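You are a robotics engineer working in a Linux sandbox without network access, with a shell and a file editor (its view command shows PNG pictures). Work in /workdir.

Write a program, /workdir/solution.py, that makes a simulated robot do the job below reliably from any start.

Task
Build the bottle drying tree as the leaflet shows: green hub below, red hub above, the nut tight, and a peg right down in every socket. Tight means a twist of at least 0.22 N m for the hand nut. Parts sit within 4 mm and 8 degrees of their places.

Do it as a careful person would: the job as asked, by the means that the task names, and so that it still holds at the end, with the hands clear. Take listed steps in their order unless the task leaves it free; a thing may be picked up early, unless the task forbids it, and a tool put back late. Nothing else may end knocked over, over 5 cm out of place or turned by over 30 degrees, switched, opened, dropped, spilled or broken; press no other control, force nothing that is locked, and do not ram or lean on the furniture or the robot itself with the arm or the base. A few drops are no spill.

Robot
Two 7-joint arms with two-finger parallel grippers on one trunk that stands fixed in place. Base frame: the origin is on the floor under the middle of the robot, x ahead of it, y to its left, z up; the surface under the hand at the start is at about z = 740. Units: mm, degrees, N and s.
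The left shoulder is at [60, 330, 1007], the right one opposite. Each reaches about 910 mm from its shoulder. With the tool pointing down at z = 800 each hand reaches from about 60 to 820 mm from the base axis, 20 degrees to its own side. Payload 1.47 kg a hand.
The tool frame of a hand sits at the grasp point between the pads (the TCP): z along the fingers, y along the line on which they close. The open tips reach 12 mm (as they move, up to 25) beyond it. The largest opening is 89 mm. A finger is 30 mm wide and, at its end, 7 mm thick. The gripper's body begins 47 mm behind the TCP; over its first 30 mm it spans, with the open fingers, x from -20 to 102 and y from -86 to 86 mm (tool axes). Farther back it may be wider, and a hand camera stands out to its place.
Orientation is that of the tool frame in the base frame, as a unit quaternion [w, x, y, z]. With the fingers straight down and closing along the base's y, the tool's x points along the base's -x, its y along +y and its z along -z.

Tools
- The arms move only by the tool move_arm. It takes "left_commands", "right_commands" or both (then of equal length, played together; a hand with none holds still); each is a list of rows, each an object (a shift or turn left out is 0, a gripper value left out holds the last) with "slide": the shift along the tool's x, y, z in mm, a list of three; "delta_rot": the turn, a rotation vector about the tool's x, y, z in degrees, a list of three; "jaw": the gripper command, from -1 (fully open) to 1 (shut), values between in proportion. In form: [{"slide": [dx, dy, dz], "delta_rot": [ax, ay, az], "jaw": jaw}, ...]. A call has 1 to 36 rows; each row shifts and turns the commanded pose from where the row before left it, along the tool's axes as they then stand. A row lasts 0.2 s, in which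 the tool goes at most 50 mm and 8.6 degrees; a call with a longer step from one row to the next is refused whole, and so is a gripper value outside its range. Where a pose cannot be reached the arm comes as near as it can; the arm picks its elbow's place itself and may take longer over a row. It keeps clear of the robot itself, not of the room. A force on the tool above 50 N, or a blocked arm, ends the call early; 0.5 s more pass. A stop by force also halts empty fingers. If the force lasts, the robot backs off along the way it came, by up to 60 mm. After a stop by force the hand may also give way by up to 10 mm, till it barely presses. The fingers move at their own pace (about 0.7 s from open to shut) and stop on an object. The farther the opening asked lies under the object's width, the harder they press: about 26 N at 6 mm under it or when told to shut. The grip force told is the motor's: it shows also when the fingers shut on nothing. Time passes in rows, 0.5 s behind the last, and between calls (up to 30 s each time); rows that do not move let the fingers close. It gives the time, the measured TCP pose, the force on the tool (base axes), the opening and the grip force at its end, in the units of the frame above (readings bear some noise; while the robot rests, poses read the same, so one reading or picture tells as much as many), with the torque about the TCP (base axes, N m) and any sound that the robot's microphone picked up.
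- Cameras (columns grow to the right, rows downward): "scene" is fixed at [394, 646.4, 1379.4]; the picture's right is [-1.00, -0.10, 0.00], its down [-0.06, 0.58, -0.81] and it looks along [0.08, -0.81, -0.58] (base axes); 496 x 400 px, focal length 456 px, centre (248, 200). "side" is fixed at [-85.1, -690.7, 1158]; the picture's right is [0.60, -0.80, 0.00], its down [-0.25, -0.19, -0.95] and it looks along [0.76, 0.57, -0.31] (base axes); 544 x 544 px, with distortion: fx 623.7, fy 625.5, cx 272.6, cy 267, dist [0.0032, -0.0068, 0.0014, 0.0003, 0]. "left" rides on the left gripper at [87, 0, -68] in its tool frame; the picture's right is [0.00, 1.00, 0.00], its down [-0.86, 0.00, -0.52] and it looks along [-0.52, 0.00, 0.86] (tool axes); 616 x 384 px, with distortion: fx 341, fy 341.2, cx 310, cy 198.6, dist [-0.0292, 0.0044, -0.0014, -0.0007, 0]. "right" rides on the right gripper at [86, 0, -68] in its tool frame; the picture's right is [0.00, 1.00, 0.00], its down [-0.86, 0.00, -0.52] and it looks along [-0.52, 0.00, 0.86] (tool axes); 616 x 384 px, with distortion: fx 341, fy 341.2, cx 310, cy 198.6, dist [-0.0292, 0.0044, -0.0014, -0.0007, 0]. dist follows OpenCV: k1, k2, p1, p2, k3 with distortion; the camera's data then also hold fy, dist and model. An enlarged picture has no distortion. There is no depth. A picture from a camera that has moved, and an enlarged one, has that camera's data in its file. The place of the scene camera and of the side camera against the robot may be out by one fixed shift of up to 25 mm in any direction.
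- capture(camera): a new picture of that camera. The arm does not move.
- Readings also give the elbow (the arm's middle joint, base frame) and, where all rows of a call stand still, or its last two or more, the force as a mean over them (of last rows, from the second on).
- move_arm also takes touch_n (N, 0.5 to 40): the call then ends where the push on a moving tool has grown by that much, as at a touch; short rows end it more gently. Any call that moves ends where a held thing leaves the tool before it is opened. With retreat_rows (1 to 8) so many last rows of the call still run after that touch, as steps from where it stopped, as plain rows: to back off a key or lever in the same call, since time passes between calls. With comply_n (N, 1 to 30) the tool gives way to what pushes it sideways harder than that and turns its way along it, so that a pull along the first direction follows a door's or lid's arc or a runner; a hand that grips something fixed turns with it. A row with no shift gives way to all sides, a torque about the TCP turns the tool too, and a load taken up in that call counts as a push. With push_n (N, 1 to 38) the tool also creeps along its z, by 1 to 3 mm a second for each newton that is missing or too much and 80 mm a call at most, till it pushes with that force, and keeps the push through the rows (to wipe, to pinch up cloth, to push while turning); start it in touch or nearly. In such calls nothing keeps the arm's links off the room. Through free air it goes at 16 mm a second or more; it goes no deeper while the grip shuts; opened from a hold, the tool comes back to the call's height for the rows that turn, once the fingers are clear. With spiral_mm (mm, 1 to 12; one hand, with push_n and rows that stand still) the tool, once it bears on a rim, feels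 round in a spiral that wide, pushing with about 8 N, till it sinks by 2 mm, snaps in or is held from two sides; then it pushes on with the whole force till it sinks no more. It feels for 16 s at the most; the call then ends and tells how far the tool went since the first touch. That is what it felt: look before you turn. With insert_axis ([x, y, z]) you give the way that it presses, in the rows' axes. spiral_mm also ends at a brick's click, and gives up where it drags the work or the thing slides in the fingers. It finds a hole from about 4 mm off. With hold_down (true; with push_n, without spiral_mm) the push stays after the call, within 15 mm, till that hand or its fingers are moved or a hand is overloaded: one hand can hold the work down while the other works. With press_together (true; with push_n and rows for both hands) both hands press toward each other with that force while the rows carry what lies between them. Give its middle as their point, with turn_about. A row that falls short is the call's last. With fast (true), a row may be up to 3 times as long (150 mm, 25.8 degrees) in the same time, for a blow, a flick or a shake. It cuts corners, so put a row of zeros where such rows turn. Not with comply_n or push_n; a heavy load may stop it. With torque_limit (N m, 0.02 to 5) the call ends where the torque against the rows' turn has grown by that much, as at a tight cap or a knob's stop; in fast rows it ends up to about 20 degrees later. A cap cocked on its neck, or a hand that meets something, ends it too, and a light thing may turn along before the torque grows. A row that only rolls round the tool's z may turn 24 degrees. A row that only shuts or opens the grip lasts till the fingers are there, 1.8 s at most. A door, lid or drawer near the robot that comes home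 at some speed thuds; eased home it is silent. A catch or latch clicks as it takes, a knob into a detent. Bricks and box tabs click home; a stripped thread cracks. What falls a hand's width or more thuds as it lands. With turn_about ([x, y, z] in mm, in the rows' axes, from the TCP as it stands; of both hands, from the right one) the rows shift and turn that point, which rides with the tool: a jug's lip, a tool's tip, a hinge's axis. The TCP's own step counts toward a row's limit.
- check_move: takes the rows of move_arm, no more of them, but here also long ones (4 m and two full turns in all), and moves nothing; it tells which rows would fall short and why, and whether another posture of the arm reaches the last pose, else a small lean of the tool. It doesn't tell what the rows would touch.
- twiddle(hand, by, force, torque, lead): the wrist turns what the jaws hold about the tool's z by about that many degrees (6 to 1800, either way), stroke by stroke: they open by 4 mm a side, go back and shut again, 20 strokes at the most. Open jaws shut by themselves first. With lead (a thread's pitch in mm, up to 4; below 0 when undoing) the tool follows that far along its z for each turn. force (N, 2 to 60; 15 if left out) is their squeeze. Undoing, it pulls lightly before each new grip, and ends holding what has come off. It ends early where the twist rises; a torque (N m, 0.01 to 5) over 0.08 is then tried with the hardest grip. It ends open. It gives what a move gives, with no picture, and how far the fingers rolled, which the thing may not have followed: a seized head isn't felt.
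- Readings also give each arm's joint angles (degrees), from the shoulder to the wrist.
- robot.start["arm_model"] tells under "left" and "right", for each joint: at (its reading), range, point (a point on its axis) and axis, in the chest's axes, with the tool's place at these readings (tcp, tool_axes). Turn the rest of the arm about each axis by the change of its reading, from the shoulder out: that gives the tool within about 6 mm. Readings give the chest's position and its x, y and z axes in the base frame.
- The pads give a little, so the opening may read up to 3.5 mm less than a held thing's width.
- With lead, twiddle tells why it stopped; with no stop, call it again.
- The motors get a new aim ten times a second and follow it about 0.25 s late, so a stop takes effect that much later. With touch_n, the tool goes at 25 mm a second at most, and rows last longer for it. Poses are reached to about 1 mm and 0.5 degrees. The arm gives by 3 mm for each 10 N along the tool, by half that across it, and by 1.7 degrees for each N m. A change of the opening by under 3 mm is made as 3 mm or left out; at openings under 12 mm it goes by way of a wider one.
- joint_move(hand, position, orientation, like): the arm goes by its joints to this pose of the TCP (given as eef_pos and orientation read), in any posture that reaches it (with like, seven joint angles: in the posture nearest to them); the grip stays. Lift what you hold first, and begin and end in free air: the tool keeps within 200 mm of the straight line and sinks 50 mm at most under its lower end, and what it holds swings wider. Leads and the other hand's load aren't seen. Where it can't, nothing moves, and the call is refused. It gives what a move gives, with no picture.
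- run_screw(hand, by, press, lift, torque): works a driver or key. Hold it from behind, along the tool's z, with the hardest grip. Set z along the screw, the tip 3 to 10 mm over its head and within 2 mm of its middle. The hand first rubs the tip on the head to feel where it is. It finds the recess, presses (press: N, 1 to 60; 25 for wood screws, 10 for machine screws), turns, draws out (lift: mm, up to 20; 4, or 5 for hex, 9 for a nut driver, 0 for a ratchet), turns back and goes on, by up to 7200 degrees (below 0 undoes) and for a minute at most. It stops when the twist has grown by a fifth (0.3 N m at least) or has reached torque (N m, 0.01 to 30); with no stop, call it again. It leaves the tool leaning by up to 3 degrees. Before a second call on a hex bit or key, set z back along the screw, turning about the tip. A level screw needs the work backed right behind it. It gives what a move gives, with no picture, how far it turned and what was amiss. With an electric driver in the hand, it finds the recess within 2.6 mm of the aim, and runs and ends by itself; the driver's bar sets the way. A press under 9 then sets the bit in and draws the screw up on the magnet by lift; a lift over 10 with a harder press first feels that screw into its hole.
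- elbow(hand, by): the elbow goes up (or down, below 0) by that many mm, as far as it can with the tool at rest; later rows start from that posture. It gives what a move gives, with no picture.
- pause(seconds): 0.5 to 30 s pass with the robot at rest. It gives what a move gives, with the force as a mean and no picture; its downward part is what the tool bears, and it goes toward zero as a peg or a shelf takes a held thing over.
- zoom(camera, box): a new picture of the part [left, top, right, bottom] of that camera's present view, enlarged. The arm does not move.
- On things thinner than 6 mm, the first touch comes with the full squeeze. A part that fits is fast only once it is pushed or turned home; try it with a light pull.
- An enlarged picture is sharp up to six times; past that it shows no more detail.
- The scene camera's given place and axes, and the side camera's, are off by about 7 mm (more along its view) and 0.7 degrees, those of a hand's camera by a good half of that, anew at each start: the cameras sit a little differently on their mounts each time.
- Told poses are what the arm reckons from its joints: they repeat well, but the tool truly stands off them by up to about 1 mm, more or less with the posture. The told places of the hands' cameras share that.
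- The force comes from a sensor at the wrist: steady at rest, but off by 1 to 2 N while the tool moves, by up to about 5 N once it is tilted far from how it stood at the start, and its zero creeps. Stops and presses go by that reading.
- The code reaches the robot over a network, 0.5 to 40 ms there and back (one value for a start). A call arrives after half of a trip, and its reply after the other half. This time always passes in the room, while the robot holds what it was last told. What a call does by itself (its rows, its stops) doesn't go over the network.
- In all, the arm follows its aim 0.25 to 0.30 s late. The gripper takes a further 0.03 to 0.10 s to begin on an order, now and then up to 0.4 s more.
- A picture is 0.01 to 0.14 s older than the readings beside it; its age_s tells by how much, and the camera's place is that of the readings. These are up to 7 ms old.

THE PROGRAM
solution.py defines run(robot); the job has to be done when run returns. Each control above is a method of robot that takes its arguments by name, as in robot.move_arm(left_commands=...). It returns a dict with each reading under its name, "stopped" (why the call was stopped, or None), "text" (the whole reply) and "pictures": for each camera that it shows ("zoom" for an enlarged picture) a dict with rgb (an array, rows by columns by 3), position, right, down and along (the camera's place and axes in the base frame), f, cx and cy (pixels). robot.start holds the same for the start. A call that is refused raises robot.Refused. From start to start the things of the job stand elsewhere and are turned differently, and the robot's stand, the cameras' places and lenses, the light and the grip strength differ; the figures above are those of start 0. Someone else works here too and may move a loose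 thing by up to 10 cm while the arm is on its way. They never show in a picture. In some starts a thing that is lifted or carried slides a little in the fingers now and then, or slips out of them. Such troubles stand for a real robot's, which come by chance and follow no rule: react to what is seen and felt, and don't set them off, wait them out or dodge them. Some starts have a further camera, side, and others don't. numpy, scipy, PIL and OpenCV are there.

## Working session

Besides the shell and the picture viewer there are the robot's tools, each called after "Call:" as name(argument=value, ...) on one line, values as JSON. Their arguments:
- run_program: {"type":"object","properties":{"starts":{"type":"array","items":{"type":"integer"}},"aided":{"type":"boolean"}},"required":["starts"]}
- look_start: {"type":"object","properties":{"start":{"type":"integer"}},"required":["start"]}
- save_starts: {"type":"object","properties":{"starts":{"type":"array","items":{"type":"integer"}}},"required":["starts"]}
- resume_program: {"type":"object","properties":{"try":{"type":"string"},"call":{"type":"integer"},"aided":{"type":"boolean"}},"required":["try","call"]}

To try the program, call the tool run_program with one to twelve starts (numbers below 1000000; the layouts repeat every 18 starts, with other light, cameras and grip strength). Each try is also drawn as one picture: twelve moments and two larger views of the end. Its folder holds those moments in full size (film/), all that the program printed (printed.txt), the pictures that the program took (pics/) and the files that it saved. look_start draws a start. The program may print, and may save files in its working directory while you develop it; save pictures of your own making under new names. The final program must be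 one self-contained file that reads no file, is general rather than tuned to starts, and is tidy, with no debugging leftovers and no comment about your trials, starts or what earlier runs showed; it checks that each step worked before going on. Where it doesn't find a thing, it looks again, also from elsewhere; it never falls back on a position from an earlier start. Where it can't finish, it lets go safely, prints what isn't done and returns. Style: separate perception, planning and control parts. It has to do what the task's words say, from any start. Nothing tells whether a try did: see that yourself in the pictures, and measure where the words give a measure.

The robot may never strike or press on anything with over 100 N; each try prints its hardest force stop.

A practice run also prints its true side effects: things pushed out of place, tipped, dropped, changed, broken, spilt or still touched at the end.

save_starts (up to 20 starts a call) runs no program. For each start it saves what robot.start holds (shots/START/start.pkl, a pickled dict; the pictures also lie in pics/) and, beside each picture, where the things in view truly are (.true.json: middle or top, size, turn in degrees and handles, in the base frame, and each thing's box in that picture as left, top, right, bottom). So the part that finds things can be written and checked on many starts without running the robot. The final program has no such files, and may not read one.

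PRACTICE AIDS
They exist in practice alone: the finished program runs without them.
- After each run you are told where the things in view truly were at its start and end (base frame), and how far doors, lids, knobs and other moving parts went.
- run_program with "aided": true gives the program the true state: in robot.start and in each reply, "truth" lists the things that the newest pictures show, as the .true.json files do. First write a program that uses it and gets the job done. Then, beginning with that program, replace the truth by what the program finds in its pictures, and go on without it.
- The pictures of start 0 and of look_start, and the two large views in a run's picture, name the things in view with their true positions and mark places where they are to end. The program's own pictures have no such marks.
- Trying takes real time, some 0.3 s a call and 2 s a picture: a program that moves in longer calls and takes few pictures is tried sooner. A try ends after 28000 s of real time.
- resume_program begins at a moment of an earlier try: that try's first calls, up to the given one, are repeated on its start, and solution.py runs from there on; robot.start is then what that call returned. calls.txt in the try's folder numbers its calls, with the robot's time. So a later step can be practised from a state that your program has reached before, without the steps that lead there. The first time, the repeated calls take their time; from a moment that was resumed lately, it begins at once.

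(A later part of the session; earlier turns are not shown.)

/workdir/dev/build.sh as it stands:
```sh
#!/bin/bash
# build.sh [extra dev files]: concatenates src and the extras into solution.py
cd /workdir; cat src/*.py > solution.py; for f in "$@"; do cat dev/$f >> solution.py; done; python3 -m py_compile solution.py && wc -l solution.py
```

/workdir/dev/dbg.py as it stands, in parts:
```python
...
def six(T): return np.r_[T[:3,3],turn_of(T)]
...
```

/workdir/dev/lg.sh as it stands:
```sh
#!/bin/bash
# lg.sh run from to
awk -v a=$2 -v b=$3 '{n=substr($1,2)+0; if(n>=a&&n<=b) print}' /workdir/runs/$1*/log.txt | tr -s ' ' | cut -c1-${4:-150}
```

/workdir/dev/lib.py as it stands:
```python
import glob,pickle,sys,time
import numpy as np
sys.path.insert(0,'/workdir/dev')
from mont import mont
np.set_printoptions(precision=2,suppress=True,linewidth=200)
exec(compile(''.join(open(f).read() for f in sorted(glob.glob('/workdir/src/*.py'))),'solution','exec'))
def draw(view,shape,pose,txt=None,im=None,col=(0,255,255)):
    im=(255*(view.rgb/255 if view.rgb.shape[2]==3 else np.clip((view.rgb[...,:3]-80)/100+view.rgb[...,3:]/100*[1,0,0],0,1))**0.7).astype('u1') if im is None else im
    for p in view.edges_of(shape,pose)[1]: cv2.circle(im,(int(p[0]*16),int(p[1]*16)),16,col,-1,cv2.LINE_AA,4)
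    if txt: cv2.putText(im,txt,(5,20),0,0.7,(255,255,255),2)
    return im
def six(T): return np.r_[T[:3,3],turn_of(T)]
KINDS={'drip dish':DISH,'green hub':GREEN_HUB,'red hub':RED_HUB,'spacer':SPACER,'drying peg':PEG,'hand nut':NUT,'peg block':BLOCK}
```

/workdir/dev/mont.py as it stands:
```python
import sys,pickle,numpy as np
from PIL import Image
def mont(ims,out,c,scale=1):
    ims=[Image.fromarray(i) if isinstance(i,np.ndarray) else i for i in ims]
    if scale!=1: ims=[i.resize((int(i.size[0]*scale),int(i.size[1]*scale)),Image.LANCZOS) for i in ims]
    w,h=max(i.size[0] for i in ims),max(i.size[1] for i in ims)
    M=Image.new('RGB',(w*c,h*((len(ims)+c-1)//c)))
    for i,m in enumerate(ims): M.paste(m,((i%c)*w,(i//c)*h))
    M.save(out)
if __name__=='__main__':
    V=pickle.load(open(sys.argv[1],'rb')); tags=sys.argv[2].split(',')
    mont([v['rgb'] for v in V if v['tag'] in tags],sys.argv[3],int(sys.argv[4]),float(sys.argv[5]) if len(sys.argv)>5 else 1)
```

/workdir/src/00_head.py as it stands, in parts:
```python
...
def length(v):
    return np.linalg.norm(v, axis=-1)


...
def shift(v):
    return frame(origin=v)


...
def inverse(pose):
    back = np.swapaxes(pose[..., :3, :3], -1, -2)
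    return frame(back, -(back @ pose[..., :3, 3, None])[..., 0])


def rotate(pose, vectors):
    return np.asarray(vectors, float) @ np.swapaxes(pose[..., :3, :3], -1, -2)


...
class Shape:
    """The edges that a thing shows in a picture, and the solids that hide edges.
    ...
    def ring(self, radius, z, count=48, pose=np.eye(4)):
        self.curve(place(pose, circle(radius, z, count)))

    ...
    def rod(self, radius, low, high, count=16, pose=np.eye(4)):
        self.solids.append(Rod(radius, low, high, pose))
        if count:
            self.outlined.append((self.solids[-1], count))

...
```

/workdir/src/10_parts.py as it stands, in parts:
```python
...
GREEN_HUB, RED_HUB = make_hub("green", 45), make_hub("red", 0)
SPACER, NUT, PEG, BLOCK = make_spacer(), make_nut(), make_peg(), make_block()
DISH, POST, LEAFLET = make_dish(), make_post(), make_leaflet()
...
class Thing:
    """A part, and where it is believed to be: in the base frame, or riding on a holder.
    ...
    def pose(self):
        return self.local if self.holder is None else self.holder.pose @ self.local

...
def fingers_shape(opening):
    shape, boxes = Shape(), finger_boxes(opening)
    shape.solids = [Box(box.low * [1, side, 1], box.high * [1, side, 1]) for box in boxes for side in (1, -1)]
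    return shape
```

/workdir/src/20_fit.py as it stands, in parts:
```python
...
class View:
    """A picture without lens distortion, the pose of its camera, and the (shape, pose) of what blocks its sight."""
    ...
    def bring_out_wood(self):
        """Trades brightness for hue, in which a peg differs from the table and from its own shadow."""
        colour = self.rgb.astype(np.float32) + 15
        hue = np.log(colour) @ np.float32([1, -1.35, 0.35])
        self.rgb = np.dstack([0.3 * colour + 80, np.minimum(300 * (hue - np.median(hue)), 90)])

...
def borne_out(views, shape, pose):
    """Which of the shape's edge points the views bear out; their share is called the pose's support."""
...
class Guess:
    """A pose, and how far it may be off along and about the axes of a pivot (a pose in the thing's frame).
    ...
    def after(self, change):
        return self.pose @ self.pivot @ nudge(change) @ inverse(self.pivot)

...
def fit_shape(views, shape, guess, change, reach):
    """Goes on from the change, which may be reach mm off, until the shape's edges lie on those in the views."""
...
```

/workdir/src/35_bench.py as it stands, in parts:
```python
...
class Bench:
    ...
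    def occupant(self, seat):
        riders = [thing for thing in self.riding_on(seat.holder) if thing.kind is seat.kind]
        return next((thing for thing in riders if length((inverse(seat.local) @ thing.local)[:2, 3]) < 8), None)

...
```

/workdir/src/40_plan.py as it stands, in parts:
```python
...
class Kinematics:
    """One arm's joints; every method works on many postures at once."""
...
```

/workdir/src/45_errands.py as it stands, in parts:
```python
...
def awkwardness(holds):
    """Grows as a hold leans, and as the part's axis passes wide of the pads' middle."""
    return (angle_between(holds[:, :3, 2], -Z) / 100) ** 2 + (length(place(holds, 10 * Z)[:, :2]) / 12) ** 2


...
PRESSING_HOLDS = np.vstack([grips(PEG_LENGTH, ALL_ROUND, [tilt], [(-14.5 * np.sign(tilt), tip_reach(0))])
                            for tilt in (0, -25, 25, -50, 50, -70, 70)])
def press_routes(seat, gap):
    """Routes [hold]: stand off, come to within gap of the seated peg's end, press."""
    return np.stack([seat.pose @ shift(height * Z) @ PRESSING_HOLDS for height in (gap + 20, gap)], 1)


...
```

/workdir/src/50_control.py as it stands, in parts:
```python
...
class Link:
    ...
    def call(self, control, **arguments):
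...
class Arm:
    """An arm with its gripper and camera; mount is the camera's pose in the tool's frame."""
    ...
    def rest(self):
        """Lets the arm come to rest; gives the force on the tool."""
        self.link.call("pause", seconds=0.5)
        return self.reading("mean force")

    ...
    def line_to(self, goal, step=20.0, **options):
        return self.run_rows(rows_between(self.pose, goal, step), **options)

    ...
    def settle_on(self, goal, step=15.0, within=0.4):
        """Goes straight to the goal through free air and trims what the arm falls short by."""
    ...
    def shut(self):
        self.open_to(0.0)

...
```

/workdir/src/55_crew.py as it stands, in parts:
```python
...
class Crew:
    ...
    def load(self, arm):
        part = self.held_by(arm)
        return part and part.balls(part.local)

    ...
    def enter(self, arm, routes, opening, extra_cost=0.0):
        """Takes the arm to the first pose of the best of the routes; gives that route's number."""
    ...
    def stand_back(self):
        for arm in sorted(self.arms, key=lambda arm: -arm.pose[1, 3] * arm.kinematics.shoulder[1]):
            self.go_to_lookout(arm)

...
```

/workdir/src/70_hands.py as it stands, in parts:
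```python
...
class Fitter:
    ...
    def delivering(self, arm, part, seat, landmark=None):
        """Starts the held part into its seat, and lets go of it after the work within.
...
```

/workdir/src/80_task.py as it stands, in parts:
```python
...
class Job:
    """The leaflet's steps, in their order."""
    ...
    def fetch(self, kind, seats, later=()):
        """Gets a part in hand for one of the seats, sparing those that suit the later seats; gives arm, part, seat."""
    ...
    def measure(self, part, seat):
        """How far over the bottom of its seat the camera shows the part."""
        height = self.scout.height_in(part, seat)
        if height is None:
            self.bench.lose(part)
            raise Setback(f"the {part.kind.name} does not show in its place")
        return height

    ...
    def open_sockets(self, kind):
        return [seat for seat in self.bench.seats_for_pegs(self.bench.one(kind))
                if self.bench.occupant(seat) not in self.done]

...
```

```bash
cd /workdir; for s in 52 45 40 39 43 44; do echo == $s; awk '/> screw_on/{p=1} p&&/twiddle|feed/{print} p&&/twist_felt/{printf "%s ",$4} /< try_twist/{p=0;print ""}' runs/017_start$s/log.txt | tr -s ' ' | cut -c1-210 | head -$([ $s = 52 ] && echo 14 || echo 11); done
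```

```text
== 52
[336] feed to 7.0 -> 6.5 F [-0.9 1.15 -1.04] off [-0.09 0.13 6.52 0.07 0.13 -0.1 ] op 38.0
[340] feed to 5.0 -> 6.5 F [0.42 0.02 2.35] off [-0.08 0.04 6.51 0.18 0.18 -0.1 ] op 38.0
[341] twiddle 970.0 6 [599.2, -29.6, 964.2]
[342] twiddle 900.0 6 [598.8, -29.1, 961.0]
[343] stop: twiddle the twist at the wrist rose to the torque asked for
[343] twiddle 323.0 4 [598.8, -28.8, 960.0]
-0.02 -0.06 0.05 0.00 -0.02 0.11 0.11 0.09 -0.02 -0.03 -0.07 0.09 0.08 0.09 -0.03 -0.02 0.13 0.09 0.22 0.06 0.17 0.25 0.16 -0.04 0.06 0.10 0.19 0.17 0.19 0.16 0.21 
[535] feed to 5.0 -> 0.2 F [-0.06 -0.06 -0.1 ] off [ 0.29 -1.08 0.15 -0. -0.01 -79.3 ] op 38.9
[536] stop: twiddle the twist at the wrist rose to the torque asked for
[536] twiddle 22.0 2 [599.9, -29.0, 962.1]
-0.02 0.07 0.15 0.19 0.21 0.03 0.09 -0.01 0.18 0.10 0.13 0.13 0.09 0.05 -0.01 0.07 -0.03 0.06 0.00 0.08 0.01 0.08 -0.10 -0.06 0.04 -0.03 0.04 0.03 0.05 0.03 0.02 
[726] feed to 5.0 -> 0.0 F [ 0.04 -0.13 -0.11] off [ 1.14 -0.81 0.02 -0. 0. 98.33] op 38.9
[727] stop: twiddle the twist at the wrist rose to the torque asked for
[727] twiddle 1.0 2 [597.6, -30.8, 962.8]
== 45
[401] feed to 7.0 -> 7.6 F [-1.07 -1.21 0.59] off [-0.11 -0.45 7.56 -0.02 0.35 -0.17] op 38.4
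[405] feed to 5.0 -> 7.6 F [1.16 1.55 0.14] off [-0.11 -0.45 7.56 -0.02 0.35 -0.17] op 38.4
[406] twiddle 1210.0 7 [639.4, 79.7, 965.2]
[407] twiddle 890.0 6 [637.9, 80.1, 963.1]
[408] stop: twiddle the twist at the wrist rose to the torque asked for
[408] twiddle 85.0 3 [639.9, 80.3, 962.6]
0.01 0.04 0.10 0.11 0.19 0.17 0.20 0.21 0.17 0.20 0.16 0.19 0.22 0.19 0.16 0.13 0.18 0.23 0.24 0.20 0.16 0.20 0.21 0.20 0.16 0.20 0.20 0.20 0.20 0.19 0.20 
[608] feed to 5.0 -> -0.3 F [-0.01 0.01 -0.1 ] off [ -0.14 -0.06 -0.34 -0. -0. -88.23] op 38.8
[609] stop: twiddle the twist at the wrist rose to the torque asked for
[609] twiddle 21.0 2 [639.2, 79.7, 962.4]
-0.00 0.13 0.18 0.24 0.14 0.14 0.16 0.12 0.25 0.15 0.19 0.24 0.14 0.16 0.16 0.28 0.17 0.27 0.26 0.26 0.36 
== 40
[382] feed to 7.0 -> 7.2 F [-0.24 1.63 0.94] off [ 0.15 0.28 7.24 0.07 -0.21 0.11] op 37.0
[386] feed to 5.0 -> 7.1 F [ 0.14 -0.29 -0.04] off [ 0.22 0.41 7.14 0.23 -0.17 0.01] op 37.0
[387] twiddle 1160.0 7 [652.4, 77.6, 968.8]
[388] twiddle 890.0 6 [651.7, 77.2, 966.8]
[389] stop: twiddle the twist at the wrist rose to the torque asked for
[389] twiddle 122.0 3 [651.2, 77.5, 966.9]
-0.01 0.02 0.11 0.05 0.09 0.18 0.11 0.23 0.15 0.18 0.14 0.19 0.21 0.21 0.13 0.19 0.22 0.26 0.23 0.17 0.14 0.28 0.19 0.11 0.24 0.31 
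== 39
[340] feed to 7.0 -> 8.0 F [ 0.07 -1.17 2.58] off [-0.07 0.17 8. 0.28 0.19 -0.13] op 37.2
[344] feed to 5.0 -> 7.8 F [-0.1 1.31 -2.27] off [ 0.02 0.09 7.8 -0.08 0.12 -0.13] op 37.2
[345] twiddle 970.0 6 [600.2, 21.7, 966.0]
[346] twiddle 900.0 6 [599.5, 21.2, 962.8]
[347] stop: twiddle the twist at the wrist rose to the torque asked for
[347] twiddle 324.0 4 [600.0, 21.2, 962.4]
0.01 0.08 0.14 0.21 0.22 0.24 0.26 0.27 0.27 0.26 0.27 0.24 0.30 0.28 0.27 0.30 0.34 
== 43
[344] feed to 7.0 -> 7.9 F [-0.15 0.39 -0.1 ] off [-0.02 -0.28 7.9 0.01 -0.23 -0.08] op 37.2
[348] feed to 5.0 -> 8.0 F [0.2 0.12 0.36] off [-0.12 -0.18 8. 0.13 0.24 -0.18] op 36.7
[349] twiddle 940.0 6 [380.9, 20.7, 966.8]
[350] twiddle 900.0 6 [380.7, 20.4, 963.1]
[351] stop: twiddle the twist at the wrist rose to the torque asked for
[351] twiddle 323.0 4 [380.8, 20.0, 962.0]
0.03 0.01 0.17 0.22 0.25 0.21 0.29 0.29 0.29 0.35 
== 44
[334] feed to 7.0 -> 7.9 F [-2.56 0.34 0.75] off [-0.3 -0.2 7.92 -0.27 -0.48 -0.14] op 37.2
[338] feed to 5.0 -> 8.0 F [ 1.15 0.49 -0.87] off [-0.24 -0.21 8.02 0.02 -0.27 -0.23] op 36.8
[339] twiddle 1150.0 7 [439.4, 192.1, 965.8]
[340] twiddle 890.0 6 [439.5, 192.0, 962.5]
[341] stop: twiddle the twist at the wrist rose to the torque asked for
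[341] twiddle 147.0 3 [439.4, 191.7, 962.2]
0.01 0.11 0.17 0.18 0.23 0.25 0.23 0.20 0.22 0.23 0.26 0.29 0.27 0.18 0.34 
```

```bash
cd /workdir; for s in 39 40 43 44 45; do echo == $s; grep -B2 "SETBACK the peg is not where" runs/017_start$s/log.txt | tr -s ' ' | grep -v "^--\|SETBACK"| cut -c1-170; done
```

```text
== 39
[673] > pick errand(1.35 right peg[ 579. -355. 745.] tilt 65 to peg[620. 21. 889.]) 60.00
[679] fit 87 peg sup 0.48 at [ 577.83 -355.25 745. ] yaw 101.0 op 28.8 d [ 0. 0.85 0. -0.53 -0.27 0. ]
== 40
[697] > pick errand(0.90 right peg[ 615. -257. 745.] tilt -15 to peg[636. 66. 788.]) 60.00
[702] fit 85 peg sup 0.60 at [ 614.82 -256.91 745.01] yaw 64.3 op 29.7 d [ 0.05 0.72 0.01 -0.08 0.71 -0. ]
[728] > pick errand(0.96 right peg[ 616. -258. 745.] tilt 15 to peg[635. 69. 789.]) 60.00
[733] fit 92 peg sup 0.52 at [ 614.78 -258.1 745.41] yaw 64.3 op 28.7 d [-0.15 0.79 -0. 0.35 -0.32 0. ]
== 43
[411] > pick errand(0.86 right peg[ 550. -396. 745.] tilt -15 to peg[393. 6. 788.]) 60.00
[416] fit 56 peg sup 0.48 at [ 549.24 -395.57 745.01] yaw 52.5 op 28.8 d [ 0.1 0.7 0.01 -0.41 0.81 -0. ]
[615] > pick errand(0.78 right peg[ 469. -399. 745.] tilt -15 to peg[367. 34. 788.]) 60.00
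[619] fit 83 peg sup 0.52 at [ 468.9 -399.03 745. ] yaw 92.6 op 28.8 d [ 0.12 0.34 0. -0.08 0.73 0. ]
== 44
[432] fit 56 peg sup 1.00 at [ 591.99 -182.52 744.95] yaw 73.2 op 28.8 d [-0.02 0.02 -0.05 -0.22 -0.24 0. ]
[435] fit 57 peg sup 0.54 at [ 591.9 -182.27 744.94] yaw 73.2 op 28.8 d [ 0.21 0.16 -0.01 0.08 -0.56 -0. ]
[522] > pick errand(0.86 right peg[ 510. -137. 745.] tilt -15 to peg[455. 181. 789.]) 60.00
[527] fit 70 peg sup 0.59 at [ 509.3 -136.87 745.01] yaw 53.2 op 28.8 d [ 0.04 0.65 0.01 -0.13 0.7 0. ]
== 45
[903] > pick errand(1.01 right peg[ 687. -461. 745.] tilt 15 to peg[646. 61. 789.]) 60.00
[908] fit 89 peg sup 0.49 at [ 686.46 -460.89 744.99] yaw 72.2 op 28.8 d [-0.04 0.96 -0.01 -0.55 -0.17 0. ]
```

```bash
cd /workdir; python3 - <<'EOF'
import sys,glob
sys.path.insert(0,'dev')
from mont import mont
from PIL import Image
F=[glob.glob(f'runs/017_start{s}/fit/{n:03d}_*')[0] for s,n in ((39,87),(40,85),(43,56),(44,57),(44,70),(45,89))]
mont([Image.open(f) for f in F],'/tmp/m.png',3,0.9)
EOF
```

```text
(no output)
```

View /tmp/m.png

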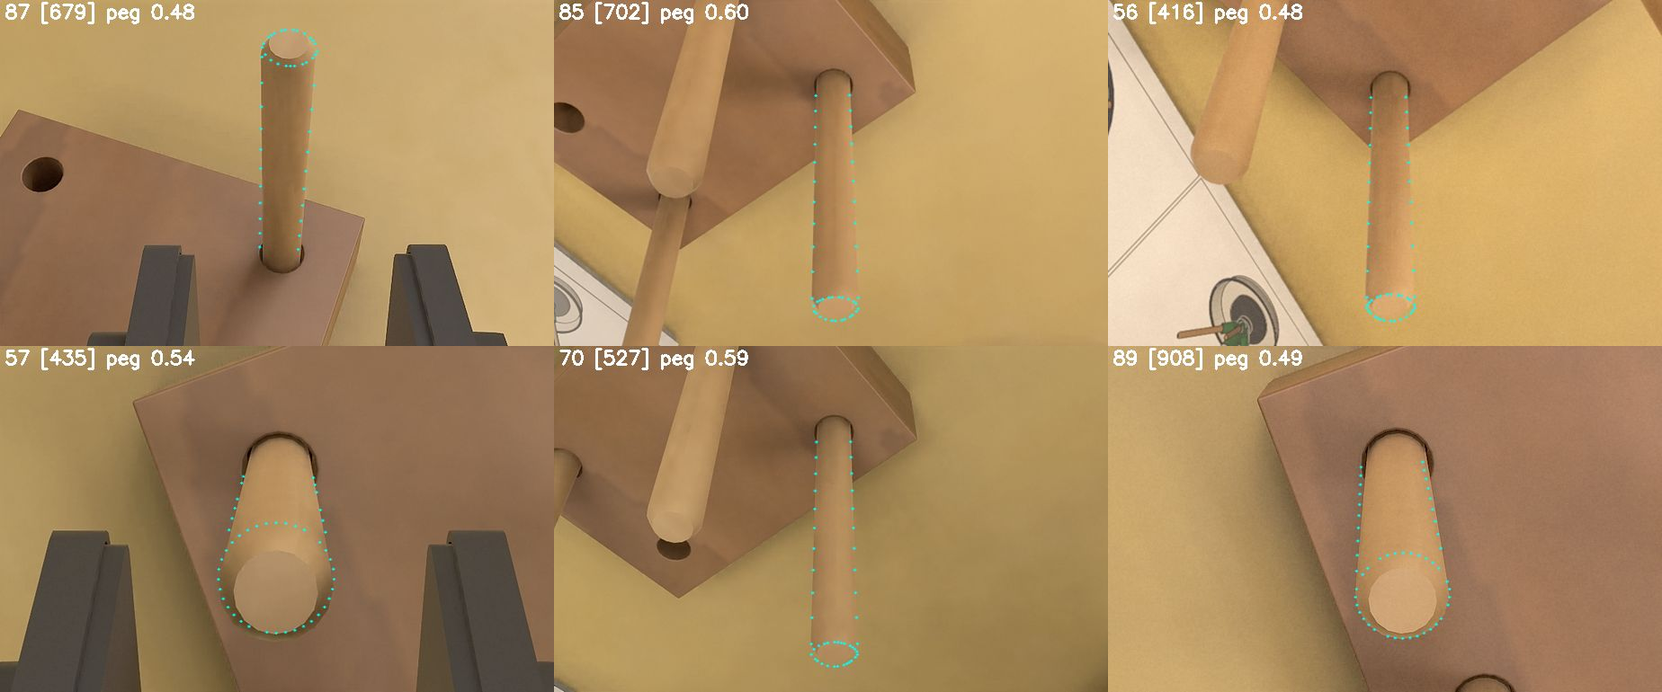

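```bash
cd /workdir/dev; export OMP_NUM_THREADS=1; cat > rec.py <<'EOF'
from layouts import *
from PIL import Image
KN={k.name:k for k in (GREEN_HUB,RED_HUB,SPACER,NUT,PEG,BLOCK,DISH,POST,LEAFLET)}
def stream(run,name):
    d=glob.glob('/workdir/runs/'+run+'*')[0]; out=[]
    with open(d+'/'+name,'rb') as f:
        while True:
            try: out.append(dict(pickle.load(f),dir=d))
            except EOFError: return out
def fits(run): return stream(run,'fits.pkl')
def views_of(r):
    F=[f for _,f in sorted((int(os.path.basename(f).split('_')[0]),f) for f in glob.glob(r['dir']+'/pics/*zoom*.png'))]; V=[]
    for d in r['views']:
        f=F[d['zoom']-1]; j=json.load(open(f[:-4]+'.json')); j['rgb']=np.array(Image.open(f).convert('RGB'))
        v=View(j,d['pose'],[(KN[n].shape if n else fingers_shape(d['opening']),p) for n,p in d['blockers']])
        if d['wood']: v.bring_out_wood()
        V.append(v)
    return V
EOF
cat > /tmp/p1.py <<'EOF'
import sys; sys.path.insert(0,'/workdir/dev')
from rec import *
R=[r for s in (39,40,44) for r in fits(f'017_start{s}') if r['name']=='peg' and r['span'][2]==0.5]
print(len(R)); V=[views_of(r) for r in R]
def mk(R_,r0,h,which):
    s=Shape(); s.rod(R_,h,120-h,30*(0 in which)); s.rod(r0,0,120,0)
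    if 1 in which: s.ring(r0,120,24)
    if 2 in which: s.ring(R_,120-h,24)
    return s
for R_,r0 in ((5.5,3.5),(5.5,3.7),(5.5,3.85),(5.5,4),(5.5,4.2),(5.6,3.85),(5.4,3.85)):
    sh=mk(R_,r0,3,[0,1]); S=[];P=[]
    for r,v in zip(R,V):
        g=Guess(r['pose'],[2,2,.3,4,4,.1]); p=g.after(fit_shape(v,sh,g,np.zeros(6),1.5)); P.append(p)
        S.append([borne_out(v,mk(R_,r0,3,[w]),p).mean() for w in (0,1)]+[borne_out(v,mk(R_,r0,h,[2]),p).sum() for h in (1.5,2,2.5,3,3.5,4,5)])
    print(R_,r0,np.mean(S,0),np.percentile(np.array(S)[:,1],[10,30]))
EOF
python3 /tmp/p1.py
```

```text
78
5.5 3.5 [0.91 0.36 6.85 7.33 6.91 6.78 6.38 6.01 5.83] [0.   0.36]
5.5 3.7 [0.92 0.54 6.68 7.56 8.26 7.68 6.96 6.55 6.05] [0.  0.5]
5.5 3.85 [0.93 0.75 5.85 7.24 8.51 8.38 7.54 7.06 6.18] [0.   0.83]
5.5 4 [0.93 0.78 5.29 6.65 8.12 8.06 7.64 6.82 6.01] [0.   0.89]
5.5 4.2 [0.92 0.61 5.38 6.36 7.72 7.83 6.97 6.4  5.5 ] [0.   0.56]
5.6 3.85 [0.93 0.74 5.45 6.21 8.6  8.9  8.46 8.1  7.35] [0.   0.83]
5.4 3.85 [0.8  0.75 5.92 7.59 7.86 7.06 5.74 5.4  4.64] [0.  0.8]
```

```bash
cd /workdir; grep -n SETBACK runs/017_start43/log.txt runs/017_start44/log.txt runs/017_start45/log.txt | cut -c10-100; dev/lg.sh 017_start43 619 800 | grep -v "fit.*\(dish\|block\|hub\)" | head -50
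```

```text
start43/log.txt:128:[416] SETBACK the peg is not where it was
start43/log.txt:191:[619] SETBACK the peg is not where it was
start43/log.txt:260:[896] SETBACK the peg is nowhere to be found
start43/log.txt:278:[933] SETBACK there is no clear way for the right arm
start43/log.txt:318:[1067] SETBACK the peg is not right down
start43/log.txt:332:[1106] SETBACK the peg is not right down
start43/log.txt:347:[1145] SETBACK the peg is not right down
start43/log.txt:361:[1181] SETBACK the peg is not right down
start44/log.txt:135:[435] SETBACK the peg is not where it was
start44/log.txt:166:[527] SETBACK the peg is not where it was
start44/log.txt:297:[1005] SETBACK the peg is not right down
start44/log.txt:311:[1036] SETBACK the peg is not right down
start45/log.txt:163:[566] SETBACK the nut still turns at less than 0.3 N m
start45/log.txt:225:[789] SETBACK the peg met no bottom, so it is not in the socket
start45/log.txt:259:[908] SETBACK the peg is not where it was
start45/log.txt:285:[989] SETBACK the peg met no bottom, so it is not in the socket
start45/log.txt:339:[1202] SETBACK there is no clear way for the right arm
start45/log.txt:341:[1205] SETBACK there is no clear way for the left arm
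start45/log.txt:343:[1205] SETBACK there is no clear way for the right arm
start45/log.txt:345:[1205] SETBACK there is no clear way for the left arm
start45/log.txt:347:[1205] SETBACK there is no clear way for the right arm
start45/log.txt:349:[1205] SETBACK there is no clear way for the left arm
start45/log.txt:363:[1244] SETBACK there is no clear way for the right arm
start45/log.txt:383:[1335] SETBACK the peg is nowhere to be found
start45/log.txt:465:[1687] SETBACK the peg is nowhere to be found
[619] fit 83 peg sup 0.52 at [ 468.9 -399.03 745. ] yaw 92.6 op 28.8 d [ 0.12 0.34 0. -0.08 0.73 0. ]
[619] SETBACK the peg is not where it was
[619] > lose peg[ 469. -399. 745.]
[621] > survey 
[621] > lose peg[ 469. -399. 745.]
[629] > track_down peg[ 469. -399. 745.]
[629] > lose peg[ 469. -399. 745.]
[629] > height_in peg[ 469. -399. 745.] peg[ 470. -400. 745.] 1.00 0.00
[633] fit 87 peg sup 0.59 at [ 469.87 -399.53 745.39] yaw -87.4 op 88.8 d [-0.02 -0.02 0.39 0.48 -0.3 -0. ]
[633] > height_in peg[ 469. -399. 745.] peg[ 550. -396. 745.] 1.00 0.00
[636] fit 88 peg sup 0.40 at [ 549.71 -395.89 744.09] yaw -87.4 op 88.8 d [-0. -0.1 -0.91 0.02 -0.02 -0. ]
[640] tumbled 89 peg sup 0.49 at [ 411.44 -112.36 784.44] yaw -160.7 op 88.8 axis [ 0.05 0.83 -0.56]
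[641] tumbled 90 peg sup 0.61 at [ 409.83 -323.71 713.22] yaw 31.0 op 88.8 axis [ 0.52 -0.66 0.54]
[642] tumbled 91 peg sup 0.78 at [ 196.67 -256.61 719.96] yaw 24.3 op 88.8 axis [0.62 0.64 0.46]
[652] tumbled 92 peg sup 0.00 at [ 226.39 -180.18 780.21] yaw -128.7 op 88.8 axis [-0.09 -0.83 -0.55]
[662] tumbled 93 peg sup 0.15 at [ 456.57 -443.67 786.68] yaw -163.8 op 88.8 axis [-0.05 0.93 -0.37]
[666] tumbled 94 peg sup 0.74 at [ 311.04 -733.1 754.15] yaw -96.8 op 88.8 axis [-0.99 0.12 -0.06]
[677] tumbled 95 peg sup 0.00 at [ 209.76 -711.28 785.09] yaw 58.9 op 88.8 axis [ 0.76 -0.37 -0.53]
[682] tumbled 96 peg sup 0.62 at [ 235.19 -126.98 720.31] yaw -41.4 op 88.8 axis [0.45 0.74 0.51]
[694] tumbled 97 peg sup 0.30 at [322.51 -26.33 779.55] yaw -155.8 op 88.8 axis [-0.74 -0.63 -0.24]
[699] tumbled 98 peg sup 0.55 at [396.99 645.82 704.67] yaw 146.8 op 88.3 axis [-0.84 -0.12 0.52]
[700] tumbled 99 peg sup 0.42 at [298.18 183.74 735.56] yaw 70.7 op 88.3 axis [-0.26 -0.9 0.35]
[701] tumbled 100 peg sup 0.00 at [569.41 264.85 717.89] yaw 157.9 op 88.3 axis [-0.78 0.1 0.62]
[703] tumbled 101 peg sup 0.66 at [ 300.61 -789.61 737.18] yaw 99.9 op 88.8 axis [0.96 0.04 0.28]
[704] tumbled 102 peg sup 0.57 at [463.68 -49.01 790.45] yaw 174.0 op 88.8 axis [ 0.4 0.69 -0.6 ]
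[705] tumbled 103 peg sup 0.74 at [ 218.8 -759.12 721.71] yaw -100.9 op 88.8 axis [ 0.86 -0.01 0.5 ]
[706] tumbled 104 peg sup 0.59 at [ 456.44 -499.52 749.36] yaw -178.2 op 88.8 axis [-0.09 0.99 0.09]
[707] tumbled 105 peg sup 0.50 at [ 322.32 -100.95 804.87] yaw 133.4 op 88.8 axis [-0.07 0.75 -0.66]
[717] tumbled 106 peg sup 0.36 at [ 336.72 -757.78 761.15] yaw 69.9 op 88.8 axis [-0.99 0.08 -0.13]
[727] tumbled 107 peg sup 0.00 at [ 301.54 -753.83 768.64] yaw -112.2 op 88.8 axis [ 0.74 -0.51 -0.44]
[734] tumbled 108 peg sup 0.72 at [380.3 571.7 788.17] yaw -29.3 op 88.3 axis [-0.19 -0.84 -0.52]
[735] tumbled 109 peg sup 0.44 at [555.89 688.83 695.46] yaw -62.1 op 88.3 axis [-0.05 -0.72 0.69]
[736] tumbled 110 peg sup 0.43 at [707.35 616.49 736.57] yaw -104.8 op 88.3 axis [ 0.96 -0.26 0.07]
[751] tumbled 111 peg sup 0.00 at [354.39 483.81 727.9 ] yaw -16.8 op 88.3 axis [0.38 0.84 0.37]
[758] tumbled 112 peg sup 0.63 at [509.81 170.53 761.34] yaw 100.2 op 88.8 axis [ 0.98 0.19 -0.01]
[759] tumbled 113 peg sup 0.39 at [496.1 -2.4 734.8] yaw -153.3 op 88.8 axis [-0.29 0.93 0.24]
[760] tumbled 114 peg sup 0.54 at [355.35 -84.78 779.03] yaw 145.1 op 88.8 axis [ 0.64 0.26 -0.72]
[761] tumbled 115 peg sup 0.61 at [ 562.39 -373.85 758.97] yaw -90.1 op 88.8 axis [-1. -0.03 0.02]
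[775] tumbled 116 peg sup 0.16 at [509.41 178.4 751.26] yaw 101.5 op 88.3 axis [0.99 0.14 0.03]
[788] tumbled 117 peg sup 0.00 at [ 569.03 -379.61 772.15] yaw 103.4 op 88.8 axis [-0.95 -0.05 -0.32]
[795] tumbled 118 peg sup 0.50 at [ 552.65 -590.16 757.62] yaw -179.4 op 88.3 axis [-0.39 0.89 -0.24]
[796] tumbled 119 peg sup 0.60 at [335.44 589.69 766.13] yaw -3.5 op 88.3 axis [-0.17 -0.86 -0.49]
[797] tumbled 120 peg sup 0.52 at [ 542.88 -335.17 778.63] yaw -120.1 op 88.3 axis [-0.76 -0.53 -0.38]
[798] tumbled 121 peg sup 0.47 at [518.63 148.92 756.23] yaw 11.7 op 88.3 axis [-0.19 0.98 0.01]
```

```bash
cd /workdir; dev/lg.sh 017_start43 925 933; dev/lg.sh 017_start43 1000 1067 190;  grep -h "< press_home\|< height_in" runs/017_start43/log.txt | tail -8 | tr '\n' ' '; echo; echo 44; dev/lg.sh 017_start44 960 1069 190 | grep -v "fit.*\(dish\|block\)\|survey\|inspect"
```

```text
[925] fit 150 peg sup 0.65 at [ 469.05 -398.8 745.72] yaw 52.6 op 28.8 d [ 0.26 0.9 -0.01 0.4 -0.81 0. ]
[928] fit 151 peg sup 0.75 at [ 469.15 -398.78 745.7 ] yaw 52.6 op 28.8 d [ 0.08 -0.07 -0.02 0.11 0.17 0. ]
[931] fit 152 peg sup 0.63 at [ 469.18 -398.76 745.71] yaw 52.6 op 28.8 d [ 0.03 -0.02 0. -0.07 0.21 -0. ]
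[933] > plug_in right peg[ 469. -400. 806.] peg[367. 36. 788.]
[933] SETBACK there is no clear way for the right arm
[933] enter failed: feasible 5 of 18 now clear 31.7
[1003] fit 161 peg sup 0.69 at [611.12 217.13 744.99] yaw -59.2 op 29.5 d [-0.03 -0.49 -0.01 0.08 -0.26 0. ]
[1006] fit 162 peg sup 0.73 at [611.15 217.17 744.99] yaw -59.2 op 29.5 d [-0.02 0.05 -0. -0.09 0.12 -0. ]
[1009] fit 163 peg sup 0.84 at [610.99 217.13 744.99] yaw -59.2 op 29.3 d [-0.05 -0.17 -0. -0.03 0.7 -0. ]
[1011] > plug_in left peg[611. 217. 805.] peg[382. 39. 889.]
[1013] > take_bearings left peg[384. 69. 922.] red hub[380. 20. 875.]
[1021] fit 164 peg sup 0.89 at [ 25.22 0.11 104.25] yaw -179.9 op 11.3 d [ 0.09 0.09 -0.01 0.25 0.08 -0. ]
[1021] fit 165 peg sup 0.92 at [ 25.23 0.1 104.48] yaw -179.9 op 11.3 d [ 0.17 -0.58 -0.25 0.62 0.13 0. ]
[1021] fit 166 red hub sup 0.87 at [380.38 20.08 874.11] yaw 86.1 op 11.3 d [ 0.57 -0.03 -0.49 -0.01 -0.01 0.06]
[1029] feed to 21.0 -> 20.8 F [-0.04 -0.34 -0.39] off [ 0.46 0.17 20.8 0.15 0.02 -0.3 ] op 11.3
[1036] stop: move_arm touch
[1039] feed to -7.0 -> -0.0 F [ 4.8 2.07 15.02] off [-5.78 0.21 -0.05 0.21 0.5 -0.34] op 11.3
[1040] > let_go left peg[387. 38. 889.]
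[1043] > height_in peg[382. 39. 889.] peg[382. 39. 889.]
[1048] fit 167 peg sup 0.29 at [382.25 44.97 894.63] yaw 168.6 op 28.8 d [-0.06 -0.01 8.22 -0.03 -0.07 -0. ]
[1051] fit 168 peg sup 0.93 at [382.17 44.17 893.73] yaw 168.3 op 28.8 d [-0.05 -0.01 7.02 0.69 -0.4 -0. ]
[1051] < height_in 7.02
[1051] > press_home peg[382. 44. 894.] peg[382. 39. 889.]
[1064] stop: move_arm touch
[1065] stop: move_arm touch
[1067] < press_home 7.12
[1067] SETBACK the peg is not right down
[1067] > survey 
[1051] < height_in 7.02 [1067] < press_home 7.12 [1090] < height_in 7.35 [1106] < press_home 6.32 [1132] < height_in 6.78 [1145] < press_home 6.10 [1168] < height_in 6.78 [1181] < press_home 5.48 
44
[963] fit 122 peg sup 0.92 at [ 25.9 -0.01 104.78] yaw 180.0 op 11.2 d [-0.01 -0.14 -0.01 -0.07 -0.02 -0. ]
[963] fit 123 peg sup 0.90 at [ 25.86 -0. 104.87] yaw 180.0 op 11.2 d [-0.01 -0.39 -0.09 0.03 -0.02 -0. ]
[963] fit 124 red hub sup 0.86 at [439.13 193.02 873.41] yaw -172.6 op 11.2 d [ 0.46 -1.35 -0.43 -0. -0. -0.23]
[974] feed to 21.0 -> 21.5 F [-0.16 0.01 -0.04] off [ 0.01 0.33 21.53 -0.07 -0.11 -0.11] op 11.2
[984] feed to -7.0 -> -7.4 F [ 0.14 -1.42 15.05] off [-2.97 0.79 -7.38 0.12 0.09 0.3 ] op 11.2
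[985] > let_go left peg[439. 209. 881.]
[988] > height_in peg[437. 212. 888.] peg[437. 212. 888.]
[993] fit 125 peg sup 0.84 at [436.27 215.26 891.18] yaw -131.8 op 29.2 d [-0.02 -0. 4.47 -1.23 -1.36 0. ]
[993] < height_in 4.47
[993] > press_home peg[436. 215. 891.] peg[437. 212. 888.]
[1002] stop: move_arm touch
[1003] stop: move_arm touch
[1005] < press_home 3.72
[1005] SETBACK the peg is not right down
[1017] fit 129 red hub sup 0.93 at [439.55 191.92 873.62] yaw -172.7 op 88.4 d [-0.3 0.78 -0.1 0. -0.01 -0.13]
[1020] > height_in peg[437. 214. 891.] peg[437. 211. 888.]
[1024] fit 130 peg sup 0.87 at [436.8 213.93 891.19] yaw 97.3 op 88.4 d [ 0.03 -0.05 4.1 1.45 0.15 0. ]
[1024] < height_in 4.10
[1024] > press_home peg[437. 214. 891.] peg[437. 211. 888.]
[1033] stop: move_arm touch
[1034] stop: move_arm touch
[1036] < press_home 3.25
[1036] SETBACK the peg is not right down
[1048] fit 134 red hub sup 0.92 at [439.34 192.22 873.58] yaw -172.9 op 88.8 d [-0.4 0.23 -0.13 0. -0. -0.14]
[1051] > height_in peg[437. 214. 891.] peg[437. 211. 888.]
[1055] fit 135 peg sup 0.96 at [436.91 213.75 890.59] yaw 97.2 op 88.8 d [ 0.06 -0.26 3.31 1.77 0.17 0. ]
[1055] < height_in 3.31
[1055] > press_home peg[437. 214. 891.] peg[437. 211. 888.]
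[1063] stop: move_arm touch
[1066] < press_home 1.43
[1066] > leave 
[1069] real time 1887 {'pause': 477, 'capture': 11, 'joint_move': 319, 'zoom': 76, 'move_arm': 677, 'twiddle': 195} cpu 122.46124566 00:37:27
```

```bash
cd /workdir; dev/lg.sh 017_start45 740 789 190; dev/lg.sh 017_start45 940 1012 190 | grep -v "fit.*\(dish\|block\)\|survey\|inspect\|lose"; for s in 39 40 43 44 45; do echo $s; grep -h "< press_home\|< height_in" runs/017_start$s/log.txt | awk '{printf "%s%s ",($3=="press_home"?"P":""),$4}'; echo; done
```

```text
[740] > take_bearings left peg[683. 101. 823.] green hub[639. 80. 774.]
[746] fit 73 peg sup 0.80 at [69.6 0.32 78.93] yaw 180.0 op 11.2 d [-0.48 0.2 0.27 0.02 -0.14 -0. ]
[746] fit 74 peg sup 0.82 at [69.55 0.34 79.3 ] yaw 180.0 op 11.2 d [-0.46 1.26 0.03 -0.77 -0.15 0. ]
[752] stop: move_arm touch
[754] stop: move_arm touch
[755] feed to 21.0 -> 28.1 F [-0.06 0.14 0.68] off [-0.74 0. 28.14 0.01 0.17 -0.04] op 11.2
[762] stop: move_arm touch
[764] stop: move_arm touch
[765] feed to 21.0 -> 28.4 F [0.31 0.13 0.91] off [-0.01 0.82 28.36 0.05 -0.51 0.21] op 11.2
[769] stop: move_arm touch
[771] stop: move_arm touch
[772] feed to 21.0 -> 28.1 F [ 0.12 -0.2 0.78] off [-1.14 -2.72 28.07 -0.35 0.4 -0.32] op 11.2
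[780] feed to 21.0 -> 21.0 F [ 1.13 -0.58 0.72] off [ 2.25 1.13 21.01 -0.13 -0.42 -0.17] op 11.2
[787] stop: move_arm touch
[788] feed to -7.0 -> 15.3 F [0.4 0.81 0.16] off [ 2. 1.39 15.3 0.95 -1.43 -0. ] op 11.2
[789] SETBACK the peg met no bottom, so it is not in the socket
[940] fit 94 red hub sup 0.98 at [640.59 80.23 873.8 ] yaw -116.7 op 88.8 d [ 0.34 0.21 -0.1 -0.01 -0. -0.04]
[943] > pick errand(1.01 right peg[ 686. -461. 745.] tilt -15 to peg[646. 62. 789.]) 60.00
[948] fit 95 peg sup 0.76 at [ 686.19 -460.79 745.04] yaw 32.1 op 28.8 d [-0.01 0.2 0. 0.54 -0.13 -0. ]
[951] fit 96 peg sup 0.74 at [ 686.13 -460.68 745.05] yaw 32.1 op 28.8 d [0. 0.13 0. 0.05 0.61 0. ]
[954] fit 97 peg sup 0.89 at [ 685.87 -460.58 745.01] yaw 32.1 op 28.8 d [-0.16 0.22 -0.04 0.07 0.08 0. ]
[956] > plug_in right peg[ 686. -461. 805.] peg[646. 62. 789.]
[959] > take_bearings right peg[655. 32. 822.] green hub[640. 80. 774.]
[967] fit 98 peg sup 0.91 at [ 26.12 -0.16 105.02] yaw -179.5 op 11.2 d [ 0.22 -0.14 -0.03 0.21 -0.08 0. ]
[967] fit 99 peg sup 0.94 at [ 25.91 -0.21 105.99] yaw -179.4 op 11.2 d [ 0.45 -2.44 -0.93 1.29 0.08 0. ]
[967] fit 100 green hub sup 0.87 at [640.75 79.52 773.72] yaw 64.2 op 11.2 d [-0.2 -0.76 -0.67 -0.01 -0. 1.52]
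[978] feed to 21.0 -> 21.4 F [-0.13 -0.02 -0.06] off [ 1.1 0.53 21.35 0.07 -0.29 -0.23] op 11.2
[987] stop: move_arm touch
[988] feed to -7.0 -> 0.5 F [ 2.05 -0.19 -0.75] off [ 2.14 -0.03 0.45 0.17 -0.31 -0.22] op 11.2
[989] SETBACK the peg met no bottom, so it is not in the socket
[991] stop: move_arm touch
[991] > let_go right peg[646. 55. 794.]
[1009] > track_down peg[646. 55. 794.]
39
0.02 -0.00 0.19 0.04 1.16 0.77 0.83 1.10 -0.11 0.80 1.30 1.23 1.73 
40
0.12 0.33 -0.33 -0.42 0.63 0.71 1.32 0.42 0.08 1.33 1.60 0.81 1.38 0.86 
43
-0.09 0.36 0.28 -0.47 0.47 1.48 0.92 1.79 0.74 0.71 7.02 P7.12 7.35 P6.32 6.78 P6.10 6.78 P5.48 
44
0.12 0.35 -0.29 -1.01 0.39 1.19 0.59 1.13 2.12 P0.29 1.01 2.74 P0.73 3.67 P-0.09 1.17 4.47 P3.72 4.10 P3.25 3.31 P1.43 
45
0.39 0.15 -0.10 -0.10 1.44 1.49 0.04 
```

```bash
cd /workdir/dev; export OMP_NUM_THREADS=1; cat > mkresume.py <<'EOF'
"""mkresume.py RUN CALL: writes resume.py, which defines revive(robot) -> Job in the state of that setback."""
from rec import *
import base64
st=[s for s in stream(sys.argv[1],'states.pkl') if s['call']==int(sys.argv[2])][-1]
open('/workdir/dev/resume.py','w').write('''
import base64
_ST=pickle.loads(base64.b64decode(%r))
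def revive(robot):
    def init(self,link,side):
        a=_ST['arms'][side]; self.link,self.side=link,side
        self.kinematics=Kinematics.__new__(Kinematics); self.kinematics.__dict__.update(a['kin']); self.mount=a['mount']
        self.rest(); self.lens=View(link.call("capture",camera=side)["pictures"][side],self.mount)
    Arm.__init__=init
    job=Job(robot); arms={a.side:a for a in job.crew.arms}
    T=[Thing(next(k for k in _KINDS if k.name==n),l) for n,l,h,a in _ST['things']]
    for t,(n,l,h,a) in zip(T,_ST['things']): t.holder=arms[h] if isinstance(h,str) else None if h is None else T[h]; t.astray=a
    job.bench.things,job.bench.outline=T,_ST['outline']; job.done=[T[i] for i in _ST['done']]; job.scout.calibrated=set(job.crew.arms)
    return job
'''%base64.b64encode(pickle.dumps(st)))
EOF
python3 mkresume.py 017_start43 1067
cat > e7.py <<'EOF'

def run(robot):
    job=revive(robot); crew,bench=job.crew,job.bench; link=crew.arms[0].link
    def truth(near):
        T=link.call('capture',camera='scene')['truth']
        return [(t['name'][:4],t['centre'],{k:v for k,v in t.items() if k in('tilt','tipped')}) for t in T if t['name']=='hand nut' or t['name']=='drying peg' and length(t['centre']-near)<25]
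    seat=next(filter(bench.occupant,job.open_sockets(RED_HUB))); peg=bench.occupant(seat)
    print(link.call('capture',camera='scene')['truth'][0])
    routes, dislike = press_routes(seat, 15), 10 * awkwardness(PRESSING_HOLDS)
    arm=crew.arms[0]; arm.shut()
    chosen = crew.enter(arm, routes, 0, dislike); hold,start=PRESSING_HOLDS[chosen],routes[chosen,0]
    print('hold',six(hold))
    arm.settle_on(start); idle=arm.rest()
    arm.line_to(seat.pose @ hold, 3.0, touch_n=3)
    for i in range(16):
        F=rotate(inverse(seat.pose),arm.rest()-idle)
        print('press',six(inverse(seat.pose)@arm.pose@inverse(hold))[:3],'F',F,truth(peg.middle) if i%2==0 else '')
        if F[2]>38: break
        arm.line_to(shift(-1.2*seat.pose[:3,2])@arm.pose)
    arm.line_to(start,10); print(truth(peg.middle)); job.done.append(peg)
    global GOOD_SUPPORT
    GOOD_SUPPORT=0.45
    for n in range(2):
        crew.stand_back()
        arm,peg,seat=job.fetch(PEG,job.open_sockets(RED_HUB))
        with job.fitter.delivering(arm,peg,seat,seat.holder):
            idle=arm.rest(); print('tool in seat',six(inverse(seat.pose)@arm.pose))
            for i in range(22):
                arm.line_to(shift((-2 if i<5 else -1.2)*seat.pose[:3,2])@arm.pose)
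                F=rotate(inverse(seat.pose),arm.rest()-idle)
                print('push',six(inverse(seat.pose)@peg.pose)[:5],'F',F,truth(peg.middle) if i%4==1 and i>5 else '')
                if F[2]>30: break
        print('height',job.measure(peg,seat)); job.done.append(peg)
EOF
./build.sh dbg.py resume.py e7.py
```

```text
2160 solution.py
```

Call:
resume_program(try="017_start43", call=1067, aided=true)

```text
start 43: the program ran to its end; ended at 1915 s after 245 calls; force stops 0; side effects: none; picture: runs/018_start43/film.png
truly, at the start (base frame, mm): drip dish middle [381.0, 20.0, 844.0], turned 88.0 degrees; green hub middle [422.0, 256.0, 770.0], turned -131.0 degrees; red hub middle [434.0, -247.0, 770.0], turned -156.0 degrees; spacer middle [608.0, -24.0, 760.0], turned 108.0 degrees; drying peg middle [523.0, 252.0, 805.0], turned -79.0 degrees; drying peg middle [602.0, 267.0, 805.0], turned -79.0 degrees; drying peg middle [533.0, 203.0, 805.0], turned -79.0 degrees; drying peg middle [611.0, 218.0, 805.0], turned -79.0 degrees; drying peg middle [469.0, -399.0, 805.0], turned -87.0 degrees; drying peg middle [549.0, -395.0, 805.0], turned -87.0 degrees; drying peg middle [471.0, -449.0, 805.0], turned -87.0 degrees; drying peg middle [551.0, -445.0, 805.0], turned -87.0 degrees; hand nut middle [544.0, -267.0, 751.0], turned 155.0 degrees; peg block middle [510.0, -422.0, 755.0], turned -87.0 degrees; leaflet middle [748.0, -370.0, 873.0], turned -110.0 degrees; peg block middle [567.0, 235.0, 755.0], turned -79.0 degrees
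truly, at the end (base frame, mm): drip dish middle [382.0, 20.0, 844.0], turned 85.0 degrees; green hub middle [382.0, 19.0, 804.0], turned -95.0 degrees; red hub middle [382.0, 20.0, 904.0], turned 175.0 degrees; spacer middle [382.0, 19.0, 854.0], turned 174.0 degrees; drying peg middle [429.0, 58.0, 833.0], turned -74.0 degrees; drying peg middle [377.0, -40.0, 934.0], turned 84.0 degrees; drying peg middle [336.0, -20.0, 834.0], turned 171.0 degrees; drying peg middle [388.0, 81.0, 935.0], turned 150.0 degrees; drying peg middle [343.0, 66.0, 833.0], turned 179.0 degrees; drying peg middle [421.0, -27.0, 833.0], turned -116.0 degrees; drying peg middle [471.0, -449.0, 805.0], turned -87.0 degrees; drying peg middle [442.0, 13.0, 933.0], turned 77.0 degrees; hand nut middle [382.0, 20.0, 945.0], turned 153.0 degrees; peg block middle [567.0, 235.0, 755.0], turned -79.0 degrees
21 7.61] [('dryi', [377.0, -43.0, 937.0], {'tilt': 42}), ('hand', [382.0, 20.0, 945.0], {'tilt': 0})]
push [ 0.1   0.08  2.78 -0.08  0.45] F [-0.15  1.04  7.42] 
push [-0.26 -0.26  2.29 -0.1   0.3 ] F [0.82 0.64 7.51] 
push [ 0.07 -0.31  0.56 -0.16  0.38] F [0.07 1.   7.74] 
push [-0.21 -0.29  0.31 -0.32  0.58] F [0.07 0.04 9.04] [('dryi', [377.0, -40.0, 934.0], {'tilt': 41}), ('hand', [382.0, 20.0, 945.0], {'tilt': 0})]
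push [-0.37 -0.35  0.29 -0.32  0.58] F [ 1.04  0.54 10.71] 
push [-0.48 -0.27  0.31 -0.38  0.67] F [ 0.51 -0.22 12.36] 
push [-0.68 -0.16  0.26 -0.35  0.83] F [-0.08 -0.1  14.26] 
push [-0.6  -0.17  0.19 -0.35  0.83] F [-0.07 -0.12 14.16] [('dryi', [377.0, -40.0, 934.0], {'tilt': 42}), ('hand', [382.0, 20.0, 945.0], {'tilt': 0})]
height 1.3272451315606304
tool in seat [   2.47    0.35  129.09    0.12 -164.91   -0.75]
push [ 0.33  0.35 20.42  0.22 -0.06] F [ 0.09 -0.41  2.62] 
push [ 0.35  0.44 20.4   0.2   0.2 ] F [-0.36 -0.66  5.43] 
push [ 0.68  0.72 20.37  0.33  0.28] F [-0.44 -0.48  7.4 ] 
push [ 0.51  0.88 20.    0.15  0.57] F [-0.34 -1.34  9.86] 
push [ 0.68  0.92 18.19 -0.04  0.28] F [-0.45 -1.03  9.95] 
push [ 0.68  0.91 16.7  -0.04  0.28] F [-0.55 -1.07 10.21] 
push [ 0.93  1.02 15.35  0.02  0.15] F [-0.45 -1.17 10.07] 
push [ 0.84  0.93 14.27  0.02  0.15] F [-0.37 -1.18 10.06] 
push [ 0.59  0.96 12.98  0.02  0.15] F [-0.12 -1.07 10.01] 
push [ 0.74  0.7  11.78  0.02  0.15] F [ 0.12 -1.06 10.06] [('dryi', [450.0, 13.0, 942.0], {'tilt': 42}), ('hand', [382.0, 20.0, 945.0], {'tilt': 0})]
push [ 0.64  0.84 10.85  0.02  0.15] F [ 0.16 -1.05 10.04] 
push [0.54 0.92 9.21 0.02 0.15] F [ 0.04 -1.04 10.23] 
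push [0.82 0.83 7.74 0.02 0.15] F [-0.11 -1.01 10.12] 
push [0.63 1.   7.31 0.02 0.15] F [-0.2  -0.87  9.98] [('dryi', [447.0, 13.0, 938.0], {'tilt': 42}), ('hand', [382.0, 20.0, 945.0], {'tilt': 0})]
push [0.71 0.78 6.17 0.02 0.15] F [-0.24 -0.86 10.13] 
push [0.48 0.7  4.66 0.02 0.15] F [-0.15 -0.95 10.07] 
push [0.63 0.8  3.54 0.02 0.15] F [-0.03 -1.06 10.16] 
push [0.44 0.79 2.32 0.02 0.15] F [ 0.01 -1.07 10.22] [('dryi', [444.0, 13.0, 935.0], {'tilt': 42}), ('hand', [382.0, 20.0, 945.0], {'tilt': 0})]
push [0.41 0.8  1.04 0.01 0.12] F [ 0.21 -1.16 10.15] 
push [0.61 0.82 0.48 0.06 0.1 ] F [-0.04 -1.18 10.54] 
push [0.56 0.77 0.43 0.05 0.25] F [-0.71 -1.95 12.4 ] 
push [0.5  0.81 0.5  0.05 0.25] F [ 0.56 -1.45 13.8 ] [('dryi', [442.0, 13.0, 933.0], {'tilt': 42}), ('hand', [382.0, 20.0, 945.0], {'tilt': 0})]
height 0.850515117565692
```

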